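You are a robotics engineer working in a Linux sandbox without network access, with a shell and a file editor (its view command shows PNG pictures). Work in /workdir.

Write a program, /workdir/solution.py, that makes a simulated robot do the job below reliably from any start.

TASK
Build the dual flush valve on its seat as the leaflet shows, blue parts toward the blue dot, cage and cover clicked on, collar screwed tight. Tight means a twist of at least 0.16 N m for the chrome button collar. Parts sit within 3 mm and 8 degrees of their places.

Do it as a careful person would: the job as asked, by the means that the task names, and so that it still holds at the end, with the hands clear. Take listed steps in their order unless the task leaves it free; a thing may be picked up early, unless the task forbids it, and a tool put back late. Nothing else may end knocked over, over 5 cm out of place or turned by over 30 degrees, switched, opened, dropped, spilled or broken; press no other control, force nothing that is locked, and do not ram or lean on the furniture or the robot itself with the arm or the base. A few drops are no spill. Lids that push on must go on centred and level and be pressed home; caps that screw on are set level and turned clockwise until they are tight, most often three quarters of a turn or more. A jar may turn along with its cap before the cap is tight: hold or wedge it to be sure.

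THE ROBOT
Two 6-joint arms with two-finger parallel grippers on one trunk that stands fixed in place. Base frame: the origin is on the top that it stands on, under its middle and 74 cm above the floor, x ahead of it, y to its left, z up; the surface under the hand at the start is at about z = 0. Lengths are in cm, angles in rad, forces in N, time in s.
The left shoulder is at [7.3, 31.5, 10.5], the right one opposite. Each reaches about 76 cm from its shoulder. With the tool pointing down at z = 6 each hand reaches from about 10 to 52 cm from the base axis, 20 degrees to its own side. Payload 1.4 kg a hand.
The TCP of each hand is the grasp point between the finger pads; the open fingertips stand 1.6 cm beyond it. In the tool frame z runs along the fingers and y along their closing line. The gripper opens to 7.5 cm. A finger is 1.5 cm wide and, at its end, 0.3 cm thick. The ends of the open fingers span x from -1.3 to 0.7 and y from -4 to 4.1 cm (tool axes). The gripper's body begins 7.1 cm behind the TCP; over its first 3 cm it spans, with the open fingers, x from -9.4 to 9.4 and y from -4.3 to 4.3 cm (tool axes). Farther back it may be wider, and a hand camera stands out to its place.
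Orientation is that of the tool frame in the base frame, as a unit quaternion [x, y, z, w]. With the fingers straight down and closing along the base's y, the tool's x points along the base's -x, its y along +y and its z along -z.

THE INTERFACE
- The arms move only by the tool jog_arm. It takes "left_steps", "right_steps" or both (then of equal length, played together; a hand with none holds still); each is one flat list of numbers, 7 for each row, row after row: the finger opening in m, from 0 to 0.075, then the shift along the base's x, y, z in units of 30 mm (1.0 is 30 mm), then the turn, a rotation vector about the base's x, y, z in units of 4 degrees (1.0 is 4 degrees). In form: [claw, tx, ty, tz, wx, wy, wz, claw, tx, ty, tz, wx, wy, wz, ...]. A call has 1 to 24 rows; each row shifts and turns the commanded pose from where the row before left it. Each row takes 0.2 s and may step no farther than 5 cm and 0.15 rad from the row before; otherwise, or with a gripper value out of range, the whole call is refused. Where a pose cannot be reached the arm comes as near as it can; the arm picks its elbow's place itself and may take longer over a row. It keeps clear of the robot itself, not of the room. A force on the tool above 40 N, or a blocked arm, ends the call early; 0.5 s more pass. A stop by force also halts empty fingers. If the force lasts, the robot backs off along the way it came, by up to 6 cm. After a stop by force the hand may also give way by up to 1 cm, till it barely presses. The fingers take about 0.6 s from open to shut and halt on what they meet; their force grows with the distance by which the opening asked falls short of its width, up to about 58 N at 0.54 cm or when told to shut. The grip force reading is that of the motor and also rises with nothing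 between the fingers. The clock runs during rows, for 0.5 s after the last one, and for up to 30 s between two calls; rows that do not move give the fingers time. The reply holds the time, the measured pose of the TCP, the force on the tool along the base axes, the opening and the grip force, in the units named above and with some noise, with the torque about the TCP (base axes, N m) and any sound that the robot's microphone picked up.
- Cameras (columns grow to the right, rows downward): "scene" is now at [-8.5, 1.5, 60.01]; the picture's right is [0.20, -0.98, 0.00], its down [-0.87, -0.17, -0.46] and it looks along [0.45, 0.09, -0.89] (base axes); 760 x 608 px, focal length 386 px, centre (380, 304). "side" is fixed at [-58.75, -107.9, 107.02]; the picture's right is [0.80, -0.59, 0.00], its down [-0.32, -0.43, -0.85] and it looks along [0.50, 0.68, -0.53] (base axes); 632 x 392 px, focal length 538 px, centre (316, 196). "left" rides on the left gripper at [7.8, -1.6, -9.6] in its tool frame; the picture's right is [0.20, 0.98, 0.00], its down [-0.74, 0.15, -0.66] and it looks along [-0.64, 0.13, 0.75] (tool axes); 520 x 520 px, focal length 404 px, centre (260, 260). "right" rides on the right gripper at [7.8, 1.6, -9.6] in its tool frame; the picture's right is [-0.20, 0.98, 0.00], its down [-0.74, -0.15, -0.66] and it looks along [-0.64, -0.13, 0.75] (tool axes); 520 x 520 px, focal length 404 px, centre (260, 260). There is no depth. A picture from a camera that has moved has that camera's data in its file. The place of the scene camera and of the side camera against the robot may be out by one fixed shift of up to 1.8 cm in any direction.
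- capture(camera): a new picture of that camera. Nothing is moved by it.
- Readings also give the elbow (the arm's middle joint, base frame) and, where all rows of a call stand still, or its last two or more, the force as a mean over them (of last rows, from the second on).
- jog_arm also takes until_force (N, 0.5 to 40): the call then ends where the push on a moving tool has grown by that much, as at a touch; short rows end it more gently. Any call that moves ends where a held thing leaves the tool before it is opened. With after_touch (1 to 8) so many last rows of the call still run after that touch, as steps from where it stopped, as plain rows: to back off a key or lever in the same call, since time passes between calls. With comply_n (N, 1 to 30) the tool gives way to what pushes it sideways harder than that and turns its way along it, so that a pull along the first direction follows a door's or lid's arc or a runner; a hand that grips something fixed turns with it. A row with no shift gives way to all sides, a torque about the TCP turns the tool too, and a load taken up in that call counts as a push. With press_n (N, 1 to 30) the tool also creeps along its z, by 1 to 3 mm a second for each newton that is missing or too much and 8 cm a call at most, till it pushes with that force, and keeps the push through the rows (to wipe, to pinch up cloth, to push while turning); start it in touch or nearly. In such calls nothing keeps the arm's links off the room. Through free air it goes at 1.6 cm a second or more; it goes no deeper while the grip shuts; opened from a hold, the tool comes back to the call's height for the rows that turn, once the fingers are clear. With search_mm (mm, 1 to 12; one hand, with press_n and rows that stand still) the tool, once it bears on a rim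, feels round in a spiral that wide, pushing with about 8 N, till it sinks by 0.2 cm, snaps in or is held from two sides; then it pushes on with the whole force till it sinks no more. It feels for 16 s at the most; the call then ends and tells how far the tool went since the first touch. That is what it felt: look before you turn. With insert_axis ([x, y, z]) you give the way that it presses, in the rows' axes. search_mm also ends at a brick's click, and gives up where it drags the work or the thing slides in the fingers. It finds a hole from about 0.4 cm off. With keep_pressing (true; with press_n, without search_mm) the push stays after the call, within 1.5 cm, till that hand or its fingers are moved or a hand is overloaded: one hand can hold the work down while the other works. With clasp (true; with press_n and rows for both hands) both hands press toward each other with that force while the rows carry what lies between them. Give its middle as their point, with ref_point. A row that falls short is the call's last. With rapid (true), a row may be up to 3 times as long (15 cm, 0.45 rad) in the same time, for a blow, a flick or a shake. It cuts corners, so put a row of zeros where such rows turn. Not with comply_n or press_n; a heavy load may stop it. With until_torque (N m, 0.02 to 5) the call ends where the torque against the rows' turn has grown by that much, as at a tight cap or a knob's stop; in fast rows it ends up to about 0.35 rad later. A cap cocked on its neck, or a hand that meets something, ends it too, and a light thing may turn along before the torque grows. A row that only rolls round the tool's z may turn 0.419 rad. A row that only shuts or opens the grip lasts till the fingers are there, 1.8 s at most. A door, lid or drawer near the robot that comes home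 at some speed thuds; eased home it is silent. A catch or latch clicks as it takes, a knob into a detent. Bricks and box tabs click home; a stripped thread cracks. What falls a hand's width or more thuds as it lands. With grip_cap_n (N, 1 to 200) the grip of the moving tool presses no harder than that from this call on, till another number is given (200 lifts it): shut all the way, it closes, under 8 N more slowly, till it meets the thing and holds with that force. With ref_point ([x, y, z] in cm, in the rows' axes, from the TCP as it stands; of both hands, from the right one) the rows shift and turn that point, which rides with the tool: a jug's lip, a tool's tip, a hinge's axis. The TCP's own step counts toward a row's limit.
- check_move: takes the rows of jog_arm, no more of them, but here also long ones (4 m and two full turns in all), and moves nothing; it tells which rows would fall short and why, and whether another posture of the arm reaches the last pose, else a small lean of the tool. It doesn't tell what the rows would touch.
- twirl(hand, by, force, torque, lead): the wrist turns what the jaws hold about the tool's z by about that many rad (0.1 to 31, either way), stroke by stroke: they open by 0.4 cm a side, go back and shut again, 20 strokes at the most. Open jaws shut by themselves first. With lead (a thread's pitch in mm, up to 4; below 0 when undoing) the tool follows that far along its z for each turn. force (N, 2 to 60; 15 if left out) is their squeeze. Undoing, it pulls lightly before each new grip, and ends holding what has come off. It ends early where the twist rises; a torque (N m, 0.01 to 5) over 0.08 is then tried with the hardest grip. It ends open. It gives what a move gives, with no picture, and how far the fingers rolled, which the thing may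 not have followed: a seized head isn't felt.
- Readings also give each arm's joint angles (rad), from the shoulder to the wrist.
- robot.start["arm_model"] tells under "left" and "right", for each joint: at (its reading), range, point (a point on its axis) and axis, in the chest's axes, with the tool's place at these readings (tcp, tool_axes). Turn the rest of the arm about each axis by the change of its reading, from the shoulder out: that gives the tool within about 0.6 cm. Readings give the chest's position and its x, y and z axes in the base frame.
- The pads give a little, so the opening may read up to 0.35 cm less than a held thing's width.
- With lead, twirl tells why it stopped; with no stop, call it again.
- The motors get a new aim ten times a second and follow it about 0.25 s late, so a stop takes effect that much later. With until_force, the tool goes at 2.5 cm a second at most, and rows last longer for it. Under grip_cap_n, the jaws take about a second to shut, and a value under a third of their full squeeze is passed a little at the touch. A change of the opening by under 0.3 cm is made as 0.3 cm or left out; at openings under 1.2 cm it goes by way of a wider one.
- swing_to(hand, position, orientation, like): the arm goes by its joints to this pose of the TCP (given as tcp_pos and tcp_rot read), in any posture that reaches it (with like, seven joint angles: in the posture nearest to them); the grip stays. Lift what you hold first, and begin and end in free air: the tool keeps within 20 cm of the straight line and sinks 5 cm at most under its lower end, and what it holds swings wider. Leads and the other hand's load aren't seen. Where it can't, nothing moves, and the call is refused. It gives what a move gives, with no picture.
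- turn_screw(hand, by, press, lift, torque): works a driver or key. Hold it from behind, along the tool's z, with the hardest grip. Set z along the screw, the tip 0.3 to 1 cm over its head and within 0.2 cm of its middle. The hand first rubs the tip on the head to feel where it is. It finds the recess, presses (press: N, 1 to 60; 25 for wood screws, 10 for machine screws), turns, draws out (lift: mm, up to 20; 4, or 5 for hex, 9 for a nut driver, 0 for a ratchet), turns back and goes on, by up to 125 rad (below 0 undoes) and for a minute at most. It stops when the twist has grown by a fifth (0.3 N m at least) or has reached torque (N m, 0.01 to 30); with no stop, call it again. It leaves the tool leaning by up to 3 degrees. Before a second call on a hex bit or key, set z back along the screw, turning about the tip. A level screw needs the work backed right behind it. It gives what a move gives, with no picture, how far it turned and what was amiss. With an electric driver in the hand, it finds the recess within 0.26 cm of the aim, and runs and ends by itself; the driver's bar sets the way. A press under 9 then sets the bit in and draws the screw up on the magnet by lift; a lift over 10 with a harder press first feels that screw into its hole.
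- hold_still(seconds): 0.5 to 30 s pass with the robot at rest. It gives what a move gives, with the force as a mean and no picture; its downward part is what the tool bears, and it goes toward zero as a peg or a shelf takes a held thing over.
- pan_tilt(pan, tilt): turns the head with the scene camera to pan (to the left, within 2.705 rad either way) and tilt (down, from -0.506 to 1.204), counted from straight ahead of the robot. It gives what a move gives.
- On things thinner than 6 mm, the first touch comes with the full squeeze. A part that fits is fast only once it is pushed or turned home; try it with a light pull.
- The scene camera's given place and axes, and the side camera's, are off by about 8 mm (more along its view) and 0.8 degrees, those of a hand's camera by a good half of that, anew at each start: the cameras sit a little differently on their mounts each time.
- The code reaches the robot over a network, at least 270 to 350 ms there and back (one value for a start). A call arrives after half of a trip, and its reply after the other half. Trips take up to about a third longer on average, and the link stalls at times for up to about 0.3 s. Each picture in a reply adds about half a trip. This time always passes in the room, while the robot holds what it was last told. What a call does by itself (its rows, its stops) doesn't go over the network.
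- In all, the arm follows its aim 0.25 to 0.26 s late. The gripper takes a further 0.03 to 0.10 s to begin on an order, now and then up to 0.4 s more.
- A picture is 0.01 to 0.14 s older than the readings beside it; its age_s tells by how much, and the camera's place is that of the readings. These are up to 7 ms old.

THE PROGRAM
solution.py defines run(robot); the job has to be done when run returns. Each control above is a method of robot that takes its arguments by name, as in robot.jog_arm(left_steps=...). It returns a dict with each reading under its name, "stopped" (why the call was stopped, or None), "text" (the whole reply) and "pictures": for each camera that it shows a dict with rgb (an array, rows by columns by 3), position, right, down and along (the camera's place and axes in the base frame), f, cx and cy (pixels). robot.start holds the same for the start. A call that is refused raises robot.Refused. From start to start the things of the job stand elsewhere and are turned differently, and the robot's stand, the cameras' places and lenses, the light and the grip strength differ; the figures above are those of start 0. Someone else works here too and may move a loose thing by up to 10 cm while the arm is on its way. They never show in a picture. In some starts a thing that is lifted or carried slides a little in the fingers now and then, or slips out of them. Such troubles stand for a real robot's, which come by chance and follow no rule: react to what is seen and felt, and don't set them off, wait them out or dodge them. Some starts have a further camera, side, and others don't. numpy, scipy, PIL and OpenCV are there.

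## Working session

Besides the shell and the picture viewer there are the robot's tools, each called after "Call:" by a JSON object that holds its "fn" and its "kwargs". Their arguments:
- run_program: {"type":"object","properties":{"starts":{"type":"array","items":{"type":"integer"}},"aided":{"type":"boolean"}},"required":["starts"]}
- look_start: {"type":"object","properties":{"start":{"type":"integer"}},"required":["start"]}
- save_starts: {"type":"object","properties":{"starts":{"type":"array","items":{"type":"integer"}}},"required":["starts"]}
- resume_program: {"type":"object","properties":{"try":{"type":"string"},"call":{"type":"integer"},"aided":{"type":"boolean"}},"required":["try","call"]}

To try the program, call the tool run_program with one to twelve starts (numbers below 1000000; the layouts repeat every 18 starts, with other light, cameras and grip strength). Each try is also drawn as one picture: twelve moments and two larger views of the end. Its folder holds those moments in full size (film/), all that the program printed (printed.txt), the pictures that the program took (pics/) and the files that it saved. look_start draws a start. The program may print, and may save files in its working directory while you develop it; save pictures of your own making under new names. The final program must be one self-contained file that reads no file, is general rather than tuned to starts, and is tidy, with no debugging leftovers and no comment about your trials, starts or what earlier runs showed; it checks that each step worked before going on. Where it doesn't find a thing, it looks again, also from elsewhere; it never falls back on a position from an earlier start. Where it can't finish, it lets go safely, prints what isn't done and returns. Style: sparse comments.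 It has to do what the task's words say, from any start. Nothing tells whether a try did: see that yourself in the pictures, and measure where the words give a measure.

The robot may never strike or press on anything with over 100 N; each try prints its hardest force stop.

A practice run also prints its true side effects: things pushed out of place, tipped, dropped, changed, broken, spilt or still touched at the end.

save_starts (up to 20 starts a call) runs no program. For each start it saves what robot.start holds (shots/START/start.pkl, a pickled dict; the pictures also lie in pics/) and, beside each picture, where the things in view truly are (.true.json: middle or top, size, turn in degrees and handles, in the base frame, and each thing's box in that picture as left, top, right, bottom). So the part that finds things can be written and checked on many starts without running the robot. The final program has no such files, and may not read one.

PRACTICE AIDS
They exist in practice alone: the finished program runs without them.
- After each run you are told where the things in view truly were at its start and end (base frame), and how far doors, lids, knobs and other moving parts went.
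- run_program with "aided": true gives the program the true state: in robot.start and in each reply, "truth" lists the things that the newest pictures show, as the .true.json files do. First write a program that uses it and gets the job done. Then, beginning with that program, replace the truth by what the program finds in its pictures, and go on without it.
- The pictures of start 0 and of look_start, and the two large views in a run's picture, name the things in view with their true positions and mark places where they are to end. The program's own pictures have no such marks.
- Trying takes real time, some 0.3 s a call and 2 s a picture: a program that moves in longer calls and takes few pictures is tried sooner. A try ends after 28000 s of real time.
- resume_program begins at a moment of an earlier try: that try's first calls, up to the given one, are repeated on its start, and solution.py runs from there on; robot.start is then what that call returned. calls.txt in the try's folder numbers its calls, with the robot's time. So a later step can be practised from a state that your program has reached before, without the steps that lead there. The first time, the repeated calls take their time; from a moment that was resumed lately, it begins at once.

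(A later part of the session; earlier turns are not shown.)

```bash
cd /workdir && wc -l src/*.py && cat dev/build.py && cat src/k_job.py
```

```text
   114 src/a_geom.py
   158 src/b_shape.py
   199 src/c_parts.py
   237 src/d_fit.py
   109 src/e_kin.py
   225 src/f_find.py
   226 src/g_arm.py
   149 src/h_world.py
   309 src/i_look.py
   181 src/j_plan.py
   329 src/k_job.py
  2236 total
"""build.py [final] [RESUME=run,call] [STOP=part] [EXTRA=file]"""
import glob,sys,re
src=''.join(open(f).read().rstrip('\n')+'\n\n\n' for f in sorted(glob.glob('/workdir/src/*.py'))).rstrip('\n')+'\n'
a=dict(x.split('=') for x in sys.argv[1:] if '=' in x)
if 'final' in sys.argv:
    src=''.join(l for l in src.splitlines(True) if not l.strip().startswith('note('))
else:
    d=open('/workdir/dev/debug.py').read()
    if 'RESUME' in a: r,c=a['RESUME'].split(','); d=d.replace('RESUME = None',f'RESUME = ("{r}", {c})')
    if 'STOP' in a: d=d.replace('STOP = None',f'STOP = "{a["STOP"]}"')
    if 'FORGET' in a: d=d.replace('FORGET = None',f'FORGET = "{a["FORGET"]}"')
    src+=d
    if 'EXTRA' in a: src+='\n'+open(a['EXTRA']).read()
open('/workdir/solution.py','w').write(src); compile(src,'s','exec'); print(len(src.splitlines()),'lines')
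# ---------------------------------------------------------------- the job

class Job(Planner):
    def pick(self, part):
        """Takes the part; gives the arm, the pose to carry it to, and whether that is its home."""
        for _ in range(4):
            arm, T, G, goal, final = self.plan(part) or self.make_room(part)
            part.T = T
            self.back_off(arm)
            arm.span = float(part.widths(G))
            arm.opening = opening_for(arm.span)
            part.failed.append((arm, T @ G))
            self.go(arm, inverse(arm.side, T @ G @ shift(z=-LOOK)))
            self.inspect(self.hand_view(arm), part)
            moved = gap(T, part.T)
            if norm(moved[:3]) < 1.5 and norm(moved[3:]) < 10 * DEG:
                break
            part.failed.pop()
        else:
            raise Trouble(f"the {part.name} does not stay in one place")
        arm.reach(part.T @ G)
        arm.jaws(0, part.squeeze)
        note("gripped", arm=arm)
        if not -0.25 < arm.span - arm.width < (0.68 if part.name == "washer" else 0.45):
            arm.jaws(opening_for(arm.span))
            arm.slide(arm.aimed @ shift(z=-LOOK))
            raise Trouble(f"the jaws did not close on the {part.name}")
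        arm.held, arm.grip, arm.match = part, inv(arm.T) @ part.T, 1.0
        arm.grip[1, 3] -= move(arm.grip, move(G, (0, 0, 1.0)))[1]
        self.lift(arm)
        return arm, goal, final

    def make_room(self, part):
        """For a part that no grasp will take: measures it and its neighbours from close by and plans again."""
        view = self.close_view(part.middle())
        if view:
            self.inspect(view, part)
            for thing in self.standing(part, self.leaflet):
                if thing.doubt > 0.2 and norm(thing.middle() - part.middle()) < 14:
                    score, T = track([view], thing.shape, thing.T, self.standing(thing), spread((0.6, 0.6, 0.4), 4), 25)
                    if score > 0.4:
                        thing.T, thing.doubt = T, 0.1
        plan = view and self.plan(part)
        if not plan:
            part.miss()
            raise Trouble(f"no grasp brings the {part.name} to its place")
        return plan

    def lift(self, arm):
        """Raises the held part a little, and far enough to draw it off the valve."""
        x, y, z = move(inv(arm.held.home()), (arm.T @ arm.grip)[:3, 3])
        arm.rise(max(arm.held.clear + HOVER - z, 0.5) if np.hypot(x, y) < 2 else 3.0)

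    def set_down(self, arm, T):
        part = arm.held
        self.go(arm, inverse(arm.side, shift(z=3) @ T @ inv(arm.grip)))
        with suppress(Trouble):
            self.fit_held(arm, [self.hand_view(arm)])
        arm.slide(shift(z=2.8) @ T @ inv(arm.grip))
        arm.slide(shift(z=1.5) @ T @ inv(arm.grip), 0.5)
        arm.sink(2.6, force=2)
        part.failed = []
        note("set down", arm=arm, miss=gap(T, arm.T @ arm.grip))
        part.T, part.doubt = part.at_rest(arm.T @ arm.grip), 0.2
        arm.jaws(arm.span + 0.9)
        arm.held = None
        arm.slide(arm.aimed @ shift(z=-1))
        arm.opening = opening_for(arm.span)
        arm.slide(arm.aimed @ shift(z=1 - LOOK))

    def line_up(self, arm, watchers, home, height, within, approach=0.6 * UP):
        """Holds the part over its home at about this height; gives the true height and the way down."""
        part = arm.held
        for attempt in range(6):
            local = self.sight_held(arm, watchers)
            goal = (part.spun_like(home, part.T) if part.turns == 0 else home) @ shift(z=height)
            note("hover", part=part, off=gap(goal, part.T))
            near = abs(part.T[2, 3] - goal[2, 3]) < 0.5
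            if attempt and near and part.misses_by(part.T, goal) < within * (1.2 + 0.15 * attempt + 2 * (attempt > 3)):
                return move(inv(home), part.T[:3, 3])[2], -(local @ home)[:3, 2]
            arm.settle(local @ goal, within, approach)
        raise Trouble(f"the {part.name} cannot be lined up")

    def screw(self, arm, down):
        """Turns the collar clockwise, stroke by stroke, in a grip that slips before the cage can be levered off."""
        part, first = arm.held, arm.T
        axis, wide = pose(turn_onto(UP, -down), (first @ arm.grip)[:3, 3]), arm.span + 1.4

        def joints(angle, turned):
            return inverse(arm.side, axis @ pose(rz(angle)) @ shift(z=-PITCH * turned / (2 * PI)) @ inv(axis) @ first)

        arm.jaws(wide)
        arm.held = None
        self.park(self.other(arm))
        angles = np.arange(-90, 91, 3) * DEG
        q = joints(angles, 5 * PI)
        blocked = angles[(margin(q) < 0.08) | (self.room(arm, q, wide, [part], other=True) < 0.15)]
        low, high = blocked[blocked < 0].max(initial=-PI / 2) + 3 * DEG, blocked[blocked > 0].min(initial=PI / 2) - 3 * DEG
        at, turned, twists = 0.0, 0.0, []
        while len(twists) < 5:
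            if turned > 10 * PI or high - low < 15 * DEG:
                raise Trouble("the collar does not turn tight")
            arm.jaws(wide)
            arm.swing(list(joints(np.linspace(at, high, 4)[1:], turned)))
            arm.jaws(0, 10)
            at = high
            while at > low + DEG and len(twists) < 5:
                arm.squeeze = 14 if twists else 10
                by = np.arange(1.5 * DEG, min(at - low + DEG, (7 if twists else 25) * DEG), 1.5 * DEG)
                arm.follow(joints(at - by, turned + by), force=3)
                at, turned = at - by[-1], turned + by[-1]
                twists = twists + [arm.torque[2]] if np.mean(twists[-2:] + [arm.torque[2]]) > 0.17 else []
                note("turn", arm=arm, turned=round(turned / DEG), miss=gap(arm.aimed, arm.T))
            arm.target = arm.q
            arm.press(0)

    def click(self, arm, needed):
        """Presses ever harder till this many catches are shut."""
        for force in (8, 14, 20, 26, 32, 37, 42):
            if self.robot.clicks < needed and may_press(arm.side, arm.target, force):
                arm.press(force)
                note("pressed", arm=arm, force=force, miss=gap(arm.aimed, arm.T))

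    def insert(self, arm, goal, watchers):
        """Lowers the held part into its place till the fingers must let go; gives the height left and the way down."""
        part = arm.held
        home, hover, approach = part.base.T @ goal, part.entry + HOVER, 0.6 * UP
        if part.beside():
            # A lone button leans over its twin's place, so the twin comes in aslant and nudges it upright.
            hover, approach = part.entry + 0.35, home[:3, :3] @ (0.9, 0, 1.35)
            self.line_up(arm, watchers, pose(p=approach) @ home, hover, 0.2)
        elif part.clear > part.entry and not part.twin:
            height, down = self.line_up(arm, watchers, home, part.clear + HOVER, 0.15)
            arm.sink(height - hover - 0.4, down)
        for attempt in range(3):
            height, down = self.line_up(arm, watchers, home, hover, 0.06, approach)
            release = self.release_height(arm, part.spun_like(home, part.T))
            enough = 1.0 if part.twin else max(release + 0.2, 0.75 if part.name == "collar" else 0.5)
            height -= arm.sink(height - release + 0.4 * (release == 0 or part.beside()), down)
            askew = 0.0
            if height > enough:
                arm.sink(1.0, down, force=5, search_mm=3)
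            if height > enough or part.beside():
                self.sight_held(arm, watchers, SLIPS[:1])
                height = max(move(inv(home), part.T[:3, 3])[2], 0)
                askew = part.misses_by(part.T, part.spun_like(home, part.T) @ shift(z=height))
            note("sunk", arm=arm, height=round(float(height), 2), release=float(release), askew=round(askew, 2))
            if height < enough and askew < 0.6:
                return height, down
            arm.press(0)
            arm.rise(max(hover + approach[2] - height, 1.0))
        raise Trouble(f"the {part.name} does not go into its place")

    def fit_part(self, arm, goal):
        part = arm.held
        home = part.base.T @ goal
        heights = np.r_[part.clear + HOVER + np.array([1.5, 0.8, 0]), part.clear / 2, 0]
        sweep = inverse(arm.side, home @ shift(z=heights) @ inv(arm.grip))
        sweep = sweep[(margin(sweep) > 0.08) | (np.arange(5) > 1)]
        self.go(arm, sweep[0])
        watchers = self.watch(arm, move(home, UP * (part.entry + part.clear) / 2.5), sweep)
        height, down = self.insert(arm, goal, watchers)
        if part.push:
            self.click(arm, self.catches() + 1)
        arm.press(0)
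        part.T, part.doubt = home, 0.0
        if part.name == "collar":
            self.screw(arm, down)
            watchers = []
        self.let_go(arm)
        self.back_off(arm, max(part.entry + HOVER, 2.5) - height)
        self.verify([arm] + watchers, part)
        if part.beside():
            self.verify([arm] + watchers, part.twin)

    def let_go(self, arm):
        """Opens the jaws as wide as there is room for, so that they drag nothing along as they rise."""
        openings = np.minimum(arm.span + np.array([0.7, 1.1, 1.5, 2.0]), 7.5)
        rooms = np.array([self.room(arm, inverse(arm.side, shift(z=[0, 0.7, 1.5, 2.5]) @ arm.T), w).min() for w in openings])
        arm.jaws(openings[np.minimum.accumulate(rooms) >= min(rooms[0] - 0.02, 0.25)].max())
        arm.held = None

    def catches(self):
        return sum(part.fitted and part.push > 0 for part in self.parts)

    def tap(self, arm, part, local):
        """Pushes the high side of a part that has stuck on its way down with the shut fingertips."""
        top = move(local @ part.T, part.shape.points[part.shape.points[:, 2] > part.shape.points[:, 2].max() - 0.02])
        high, lookout = top[top[:, 2].argmax()], arm.aimed
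        spot = high + (top.mean(0) - high) * min(0.5 / norm(top.mean(0) - high), 1)
        tool = pose(lookout[:3, :3], spot) @ shift(-0.2, 0, -1.6)
        above = shift(z=max(lookout[2, 3] - tool[2, 3], 2.0)) @ tool
        if self.room(arm, inverse(arm.side, np.array([above, tool])), 0.0, [part], other=True).min() > -0.1:
            arm.slide(shift(z=above[2, 3] - lookout[2, 3]) @ lookout)
            arm.jaws(0, 20)
            arm.slide(above, 0.7, free=True)
            arm.run_in(shift(z=0.6) @ tool, 0.6 * UP)
            arm.sink(2.8, force=4)
            note("tapped", arm=arm, miss=gap(tool, arm.T))
            arm.press(0)
            arm.rise(above[2, 3] - arm.T[2, 3])
            arm.jaws(opening_for(arm.span))
            arm.slide(lookout, free=True)

    def verify(self, arms, part):
        """Looks whether a part that was let go sits in its place, and taps it home if it has stuck."""
        part.fitted = False
        slack = 1.15 if part.beside() else 2 if part.twin else 1
        for attempt in range(3):
            seen, local = self.sight_placed(arms, part)
            home = part.spun_like(part.home(), part.T)
            off = gap(home @ shift(*part.shape.middle), part.T @ shift(*part.shape.middle))
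            note("result", part=part, off=off)
            if seen < 0.25:
                part.lose(home[:3, 3], fell=True)
                raise Trouble(f"the {part.name} is not on the valve")
            miss = max(norm(off[:2]) / (0.28 * slack), abs(off[2]) / 0.22, norm(off[3:]) / (7 * DEG * slack))
            if miss < (0.45 if part.name == "washer" and attempt < 2 else 1):
                part.T, part.fitted = part.home() if part.twin else part.spun_like(part.T, part.home()), True
                return
            if attempt == 2 or part.push or part.name == "collar":
                break
            self.tap(arms[0], part, local)
        raise Trouble(f"the {part.name} does not sit right")

    def click_again(self):
        """Presses the valve down by its topmost firm part."""
        part = [p for p in self.parts if p.fitted and (p.push or p.name == "collar")][-1]
        G = grasps(part)[0]
        costs, spins = (np.array(a) for a in zip(*(self.goal_costs(arm, part, G, 42) for arm in self.arms)))
        a, g = np.unravel_index(costs.argmin(), costs.shape)
        arm, tool = self.arms[a], part.home() @ spins[a, g] @ G[g]
        self.back_off(arm)
        arm.opening = part.across + 1.3
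        self.go(arm, inverse(arm.side, shift(z=4) @ tool))
        arm.slide(tool, 0.5, free=True)
        arm.jaws(0)
        arm.target = arm.q
        self.click(arm, self.catches())
        arm.press(0)
        arm.jaws(part.across + 1.3)
        self.back_off(arm, 3)

    def put_away(self, arm):
        """Sets the held part down on the table."""
        part = arm.held
        poses = self.stops(part)[0]
        costs, spins = self.table_costs(arm, part, poses, inv(arm.grip)[None], False)
        for k in np.argsort(costs[:, 0])[:30]:
            cost, spin = self.table_costs(arm, part, poses[k:k + 1], inv(arm.grip)[None], True)
            if cost[0, 0] < np.inf:
                return self.set_down(arm, poses[k] @ spin[0, 0])
        raise Trouble(f"no place to set the {part.name} down")

    def free_hands(self):
        """Backs both hands away from whatever they touch and empties them."""
        for arm in self.arms:
            for _ in range(3):
                try:
                    if arm.held:
                        self.lift(arm)
                        self.put_away(arm)
                    else:
                        arm.jaws(arm.opening or arm.width + 0.7)
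                        self.back_off(arm)
                    break
                except MISHAPS as mishap:
                    print(f"While freeing the {arm.name} hand: {mishap}")
                    note("trouble", what=mishap)

    def persist(self, step, what, tries=8):
        """Repeats a step till it reports that it is done, starting afresh after each mishap."""
        for _ in range(2 * tries):
            try:
                if step():
                    return
            except MISHAPS as mishap:
                print(f"Trying again: {mishap}")
                note("trouble", what=mishap)
                self.free_hands()
                tries -= 1
                if not tries:
                    break
        raise Trouble(f"gave up on {what}")

    def advance(self, part):
        """Takes the part one move nearer to its place; tells whether it is fitted."""
        if part.T is None:
            self.search([part], self.seat.T[:3, 3] if part.last_seen is None else part.last_seen)
        if part.T is None:
            part.lose(part.last_seen, fell=True)
            raise Trouble(f"the {part.name} was not found")
        if not part.fitted:
            arm, goal, final = self.pick(part)
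            (self.fit_part if final else self.set_down)(arm, goal)
        for _ in range(2):
            if part.fitted and self.robot.clicks < self.catches():
                self.click_again()
        if part.fitted and part.push and self.robot.clicks < self.catches():
            raise Trouble(f"the {part.name} does not click on")
        return part.fitted

    def withdraw(self):
        """Lowers and lets go of whatever is still held, and takes both hands away."""
        for arm in self.arms:
            if arm.held:
                arm.sink(30, force=2)
                arm.jaws(arm.span + 0.9)
                arm.held = None
                self.back_off(arm, 3)
        for arm in self.arms:
            self.park(arm)
        return True


def run(robot):
    job = Job(robot)
    try:
        job.persist(job.survey, "the survey of the table", 3)
        for part in job.parts + job.parts[-2:]:
            note("begin", job=job, part=part)
            job.persist(lambda: job.advance(part), f"the {part.name}")
        print("The valve is built" + (", but a catch may be open." if job.robot.clicks < job.catches() else "."))
    except Trouble as trouble:
        print(f"Stopped: {trouble}. Not fitted: {', '.join(p.name for p in job.parts if not p.fitted) or 'nothing'}.")
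    try:
        job.persist(job.withdraw, "parking the arms", 3)
    except Trouble as trouble:
        print(f"Stopped: {trouble}.")
```

```bash
cd /workdir && cat src/i_look.py
```

```text
# ---------------------------------------------------------------- looking

IN_HAND = spread((0.4, 0.15, 0.4), (1.5, 6, 1.5))
SLIPS = [pose(ry(swivel * DEG), (x, 0, z + 1)) @ shift(z=-1) for z in (0, 0.8, 1.6, -0.8) for x in (0, 0.7, -0.7) for swivel in (0, 15, -15)]

LEANS = [pose(rot(np.array([x, y, 0]) * DEG)) for x, y in ((0, 0), (18, 0), (-18, 0), (0, 14), (0, -14))]


class Lookout(World):
    """Finds things with the head's camera and measures them with the hands' cameras."""

    def __init__(self, robot):
        self.leaflet = Thing("leaflet", leaflet_shape(), WHITE, 1)
        self.seat = Thing("seat", seat_shape(), WOOD, 1)
        self.stand = Thing("rod stand", stand_shape(), WOOD, 2)
        self.parts = valve_parts(self.seat)
        self.rods = [part for part in self.parts if part.name.endswith("rod")]
        self.loose = [self.stand, Thing("nest", nest_shape(), WOOD, 4)] + self.parts
        super().__init__(robot, [self.leaflet, self.seat] + self.loose)
        self.head_error = None

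    def built(self, *but):
        return [self.seat] + [part for part in self.parts if part.fitted and not part.twin and part not in but]

    def head_view(self, pan):
        self.robot.pan_tilt(pan=float(pan), tilt=1.03)
        view = View(self.robot.capture(camera="scene")["pictures"]["scene"])
        view.balls = np.vstack([POST[:-5]] + [np.vstack([robot_balls(a, a.q), base_balls(a.side)]) for a in self.arms])
        view.balls[:, 3] += 0.8
        if self.head_error is not None:
            given, bodies = view.T, self.standing()
            tie = Tie(view, spread(1.2, 0.8))
            view.T = nudge(given, self.head_error)
            turn_view(view, self.seat, bodies, 18)
            share, amount = fit([(view, self.seat)], bodies, [view], [tie], (4, 3, 2))[0][0].support()
            if share > 0.4 and amount > 30:
                self.head_error = gap(given, view.T)
            view.T = nudge(given, self.head_error)
        return view

    def hand_view(self, arm):
        view, other = arm.picture(), self.other(arm)
        view.balls = np.vstack([robot_balls(other, other.q)[:-16], POST, base_balls(-1), base_balls(1)])
        view.screens.append((other.fingers().shape, inv(view.T) @ other.T))
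        return view

    def viewpoints(self, arm, point, distances, tilts, above=80):
        """Joint angles and camera poses that show point above the fingers, with room to spare."""
        radial = np.arctan2(point[1] + 30 * arm.side, point[0] - 6)
        d, heading, tilt = (g.ravel() for g in np.meshgrid(distances, np.arange(-105, 106, 15) * DEG, np.array(tilts) * DEG))
        T = tool_pose((0, 0, 0), radial + heading, tilt)
        in_tool = move(arm.mount, np.outer(d, unit([0, -above, 404])))
        T[:, :3, 3] = point - (T[:, :3, :3] @ in_tool[..., None])[..., 0]
        q = inverse(arm.side, T)
        k = np.flatnonzero((margin(q) > 0.15) & (T[:, 2, 3] > 10.5))
        k = k[self.room(arm, q[k], 7.5) > 1.5] if len(k) else k
        return q[k], T[k] @ arm.mount

    def close_view(self, spot):
        """A hand's picture of a spot on the table, or None if neither hand gets there."""
        for arm in self.arms[::1 if spot[1] > 0 else -1]:
            q, _ = self.viewpoints(arm, spot, (26, 32), (-20, -10, 0, 10, 20))
            for goal in q[np.argsort(np.abs(q[:, 4:] - (PI / 2, 0)).sum(1))[:2]]:
                with suppress(Trouble):
                    self.go(arm, goal)
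                    return self.hand_view(arm)
        return None

    def views_around(self, near):
        """Ever more thorough looks over the table: from the head with the arms out of the way, and from the hands."""
        ahead = np.arctan2(near[1], near[0] + 14)
        behind_arms = sorted([(13, 49, 0), (13, -49, 0)], key=lambda p: norm(p - near))
        anywhere = sorted([(x, y, 0) for x in (10, 27, 44) for y in range(-60, 61, 20)], key=lambda p: norm(p - near))
        for heading, pans, spots in ((100, (ahead, ahead + 0.6, ahead - 0.6), [near * [1, 1, 0]] + behind_arms),
                                     (140, (0.6, -0.6), []), (20, (0.9, -0.9), anywhere)):
            for arm in self.arms:
                self.park(arm, heading)
            for pan in pans:
                yield self.head_view(pan)
            yield from filter(None, (self.close_view(np.array(spot, float)) for spot in spots))

    def candidates(self, view, thing, bodies, near=None):
        found = find(view, thing, bodies, near)
        if thing in self.rods and self.stand.T is not None:
            found = [(score, T) for score, T in found if T[2, 2] < 0.5 or not self.at_stand(T)]
            for T in self.stand.T @ shift([-2.1, 2.1], 0, 0.6):
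                give = spread((0.1, 0.1, 0.03), (2, 2, 1))
                found.append(track([view], thing.shape, T, bodies, give, 3) if view.arm else streak(view, thing, T))
        return sorted(found, key=lambda m: -m[0])

    def at_stand(self, T):
        return self.stand.T is not None and (np.abs(move(inv(self.stand.T), T[:3, 3])[:2]) < (4.2, 2.2)).all()

    def search(self, things, near, looks=40, sure=0.55):
        """Looks for things whose places are not known, till each is found or there is nowhere left to look from."""
        found, scores = [], {}
        for count, view in enumerate(self.views_around(near), 1):
            for thing in things:
                if scores.get(thing, 0) < sure:
                    bodies = [t for t in self.standing(thing) if scores.get(t, 1) > 0.42]
                    found += [(score, thing, T) for score, T in self.candidates(view, thing, bodies)
                              if score > 0.25 and self.may_lie(thing, move(T, thing.shape.middle), things)]
                    scores = self.assign(things, found)
            worst = min(scores.get(thing, 0) for thing in things)
            note("search", low={t.name: round(float(scores.get(t, 0)), 2) for t in things if scores.get(t, 0) < sure})
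            if worst > (sure if count < 3 else 0.42 if count < 6 else 0.3) or count >= looks:
                break

    def may_lie(self, thing, spot, sought):
        """Whether spot is in this work place, is not taken by another part, and has not been tried in vain."""
        others = [part for part in self.standing(*sought) if part in self.parts and not part.fitted]
        return (sum(norm(spot - p) < 2 for p in thing.not_at) < 2
                and (thing is self.seat or norm(spot - self.seat.middle()) < 58)
                and all(norm(spot - part.middle()) > 0.5 * (part.shape.radius + thing.shape.radius) for part in others))

    def assign(self, things, found):
        """Gives each thing its best place that no better match has taken."""
        scores = {}
        for thing in things:
            thing.T = None
        for score, thing, T in sorted(found, key=lambda m: -m[0]):
            middle = move(T, thing.shape.middle)
            rivals = [t for t in scores if not (self.stand in (t, thing) and {t, thing} & set(self.rods))]
            if thing.T is None and all(norm(middle - t.middle()) > 0.5 * (t.shape.radius + thing.shape.radius) for t in rivals):
                thing.T, thing.doubt, scores[thing] = T, 0.5, score
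        return scores

    def survey(self):
        view = View(self.robot.start["pictures"]["scene"])
        self.leaflet.T, self.leaflet.doubt = find_leaflet(view, self.leaflet, [])[1], 1.5
        ahead = self.leaflet.T[:3, 3] - [28, 0, 0]
        self.search([self.seat], ahead, sure=0.45)
        if self.seat.T is None:
            raise Trouble("the seat was not found")
        self.calibrate()
        self.seat.doubt, self.head_error = 0.0, np.zeros(6)
        for arm in self.arms:
            self.park(arm)
        score, T = find_leaflet(self.head_view(np.arctan2(ahead[1], 70)), self.leaflet, [self.seat])
        if score > 0.4:
            self.leaflet.T, self.leaflet.doubt = T, 0.7
        self.search(self.loose, self.seat.T[:3, 3], looks=10)
        self.robot.pan_tilt(pan=float(np.arctan2(self.seat.T[1, 3], self.seat.T[0, 3] + 14)), tilt=1.03)
        return True

    def calibrate(self):
        """Finds where the hands' cameras sit, the joints' zero errors and the seat's place, from pictures of the seat."""
        shots, mounts = [], {}
        for arm in self.arms:
            arm.jaws(7.5)
            q, _ = self.viewpoints(arm, self.seat.T[:3, 3] + UP, (23, 28, 34), (-10, 0, 10, 20, 30))
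            chosen = [q[np.abs(q - np.median(q, 0)).sum(1).argmin()]]
            for _ in range(4):
                chosen.append(q[np.linalg.norm((q[:, None] - chosen) * [2, 1.5, 1.5, 1, 1.5, 0.7], axis=2).min(1).argmax()])
            views = []
            for goal in sorted(chosen, key=lambda c: c[0]):
                self.go(arm, goal)
                views.append(self.hand_view(arm))
            mounts[arm] = mount_from_fingers(views, arm.fingers().shape, arm.given_mount)
            shots += views
            self.park(arm)

        def model(x):
            for arm, own in zip(self.arms, x[3:].reshape(2, -1) * doubts):
                arm.zero_error, arm.mount = own[:6] + 1.7 * (1 - GEARING), pose(rot(own[6:9])) @ mounts[arm]
                foot = shift(6, -30 * arm.side)
                arm.footing = foot @ pose(rot([*own[9:11], 0]), own[11:]) @ inv(foot)
            self.seat.T = pose(rz(x[2]), (x[0], x[1], 0))
            for view in shots:
                view.T = view.arm.true_pose(view.joints) @ view.arm.mount

        def misfit(x):
            model(x)
            misses = [gap(self.seat.T, view.T @ seen) / spread(0.08, 0.2) for view, seen in sightings]
            return np.concatenate(misses + [x[3:]])

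        doubts = np.r_[0.025, 0.02, 0.025, 0.04, 0.03, 0.06, 0.007, 0.007, 0.007, 0.015, 0.015, 0.4, 0.4, 0.3]
        x = np.r_[self.seat.T[:2, 3], yaw_of(self.seat.T), 0 * doubts, 0 * doubts]
        for rough in (True, False):
            model(x)
            sightings = []
            for view in shots:
                view.screens[0] = (view.screens[0][0], inv(view.arm.mount))
                guesses = [self.seat.T] + [T for _, T in find(view, self.seat, [], self.seat.T[:3, 3])[:rough]]
                best = 0.4, None
                for T in guesses:
                    body = Body(self.seat.shape, T)
                    shift_body(view, body, [body], 40 if rough else 12)
                    edges, _ = fit([(view, body)], [body], [body], [Tie(body, spread(2, 4))], (14, 10, 6, 4, 2.5)[2 - 2 * rough:])
                    best = max(best, (edges[0].support()[0], body.T), key=lambda b: b[0])
                if best[1] is not None:
                    sightings.append((view, inv(view.T) @ best[1]))
            if any(sum(view.arm is arm for view, _ in sightings) < 2 for arm in self.arms):
                raise Trouble("the hands' cameras did not make out the seat")
            x = least_squares(misfit, x, loss="soft_l1", f_scale=2.0, x_scale=np.r_[1, 1, 0.02, np.ones(len(x) - 3)]).x
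        model(x)
        for arm in self.arms:
            arm.target = arm.q
            if np.median([norm(gap(self.seat.T, view.T @ seen)[:3]) for view, seen in sightings if view.arm is arm]) > 0.3:
                raise Trouble(f"the {arm.name} hand's pictures of the seat do not agree")
        note("calibrated", doubts=doubts, x=x, misfit=misfit(x), shots=shots, sightings=sightings)

    def inspect(self, view, part):
        """Measures a loose part in a hand's picture; it loses its place if it is not to be seen."""
        near = part.middle()
        if self.at_stand(part.T):
            score, T = track([view], self.stand.shape, self.stand.T, self.standing(self.stand), spread((1, 1, 0.4), (1, 1, 4)), 30)
            if score > 0.3:
                for thing in self.standing(self.stand):
                    if self.at_stand(thing.T):
                        thing.T, thing.doubt = T @ inv(self.stand.T) @ thing.T, 0.1
                self.stand.T, self.stand.doubt = T, 0.05
        bodies = self.standing(part)
        found = self.candidates(view, part, bodies, near)
        if not found or found[0][0] < 0.55:
            rolls = (0, -12, 12, -24, 24) if part.turns and abs(part.T[2, 2]) < 0.5 else (0,)
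            for T in [part.T] + [T for score, T in found[:1] if score > 0.15 and len(rolls) > 1]:
                found += [track([view], part.shape, T @ pose(rz(roll * DEG)), bodies, spread((0.6, 0.6, 0.4), 4), 25) for roll in rolls]
        score, T = max(found, key=lambda m: m[0])
        note("inspect", part=part, score=score, T=T, view=view, bodies=bodies)
        expected = part.misses_by(T, part.spun_like(part.T, T)) < 0.8
        if score < (0.16 if part in self.rods and self.at_stand(T) else 0.21 if expected else 0.33):
            part.miss()
            raise Trouble(f"the {part.name} is not where it was seen")
        part.T, part.doubt = part.spun_like(T, part.T), 0.1

    def watch(self, worker, point, sweep):
        """Brings the other arm's camera to look at point from the side, clear of the worker's joint angles sweep."""
        arm = self.other(worker)
        q, cameras = self.viewpoints(arm, point, (22, 25, 28, 32, 37), (5, 15, 25, 35), above=50)
        taken = robot_balls(worker, sweep).reshape(-1, 4)
        sights = unit(point - cameras[:, :3, 3])
        own = unit(point - (worker.T @ worker.mount)[:3, 3])
        cost = (3 * (sights @ own) ** 2 + 4 * (sights[:, 2] + 0.45) ** 2 + 0.3 * np.abs(q - arm.target).max(1)
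                + np.linalg.norm(point - cameras[:, :3, 3], axis=1) / 12)
        for k in np.argsort(cost)[:120]:
            line = beads(cameras[k, :3, 3], point - 3 * sights[k], 1.0, 12)
            if ball_gaps(robot_balls(arm, q[k], 7.5), taken) > 4.5 and ball_gaps(line, robot_balls(worker, worker.q)[:-16]) > 0.5:
                way = self.route(arm, q[k])
                if way is not None:
                    arm.swing(way)
                    return [arm]
        if ball_gaps(robot_balls(arm, arm.q), taken) < 4.5:
            self.park(arm)
        return []

    def valve_views(self, arms, part):
        """New pictures, with the cameras' poses fitted to what is built of the valve."""
        views = [self.hand_view(arm) for arm in arms]
        built, bodies = self.built(part), self.standing(part) + [part]
        ties = [Tie(view, spread(0.3, 0.4)) for view in views]
        for view, tie in zip(views, ties):
            given, found = view.T, []
            for landmark in [None, part.base, self.seat, built[-1]]:
                view.T = given
                if landmark:
                    believed, seen = outline_shift(view, landmark, bodies, 35)
                    view.T = pose(p=(believed - seen) * norm(landmark.middle() - given[:3, 3])) @ given
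                found.append((support_of(fit([(view, thing) for thing in built], bodies, [view], [tie], (8, 4))[0]), view.T))
                if found[-1][0] > 0.4:
                    break
            view.T = max(found, key=lambda m: m[0] + 0.08 * (m is found[0]))[1]
            note("valve view", scores=[round(m[0], 2) for m in found], moved=gap(given, view.T))
        return views, ties, built, bodies

    def fit_held(self, arm, views, slips=SLIPS):
        """Finds how the arm holds its part, which may have slid or swivelled in the fingers."""
        part, tool, found = arm.held, views[0].T @ inv(arm.mount), []
        for slip in slips:
            grip = slip @ arm.grip
            score, T = track(views, part.shape, tool @ grip, self.standing(), IN_HAND, 16, inv(grip))
            surprise = norm(gap(arm.grip @ shift(*part.shape.middle), inv(tool) @ T @ shift(*part.shape.middle)) / spread(0.6, 10))
            found.append((score * (1 - 0.1 * min(surprise, 1.5)), T))
            if found[0][0] > min(0.95 * arm.match, 0.62):
                break
        score, part.T = max(found, key=lambda m: m[0])
        note("slips", part=part, first=found[0][0], best=score, moved=gap(arm.grip, inv(tool) @ part.T))
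        if score < 0.17:
            raise Trouble(f"the {part.name} is not to be seen in the fingers")
        arm.grip, arm.match = inv(tool) @ part.T, score

    def sight_held(self, arm, watchers, slips=SLIPS):
        """Measures the held part against the valve; gives the shift from the valve's frame to the frame the arm moves in."""
        part = arm.held
        part.T = arm.T @ arm.grip
        views, ties, built, bodies = self.valve_views([arm] + watchers, part)
        self.fit_held(arm, views, slips)
        ties.append(Tie(part, IN_HAND, base=views[0], handle=inv(arm.grip)))
        edges, _ = fit([(view, thing) for view in views for thing in built + [part]], bodies, views + [part], ties, (5, 3, 2))
        tool = views[0].T @ inv(arm.mount)
        note("held", part=part, edges=edges, views=views, moved=gap(arm.grip, inv(tool) @ part.T), local=gap(tool, arm.T))
        arm.grip = inv(tool) @ part.T
        return arm.T @ inv(tool)

    def sight_placed(self, arms, part):
        """Measures where a part that was let go sits on the valve; gives how well it shows there, and the frames' shift."""
        views, ties, built, bodies = self.valve_views(arms, part)
        home, found = part.spun_like(part.home(), part.T), []
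        for T in [part.T] + [home @ shift(z=height) @ lean for height in np.arange(0, part.entry + 0.7, 0.6) for lean in LEANS]:
            part.T = T
            edges, _ = fit([(view, part) for view in views], bodies, [part], [Tie(part, spread(0.3, 6))], (12, 8, 5, 3)[not found:])
            found.append((support_of(edges), part.T))
            if found[0][0] > 0.45:
                break
        part.T = max(found, key=lambda m: m[0] + 0.04 * (m is found[0]))[1]
        ties.append(Tie(part, spread(0.3, 3)))
        edges, _ = fit([(view, thing) for view in views for thing in built + [part]], bodies, views + [part], ties, (4, 3, 2))
        note("placed", part=part, edges=edges, views=views, found=found)
        return support_of([e for e in edges if e.body is part]), arms[0].T @ arms[0].mount @ inv(views[0].T)
```

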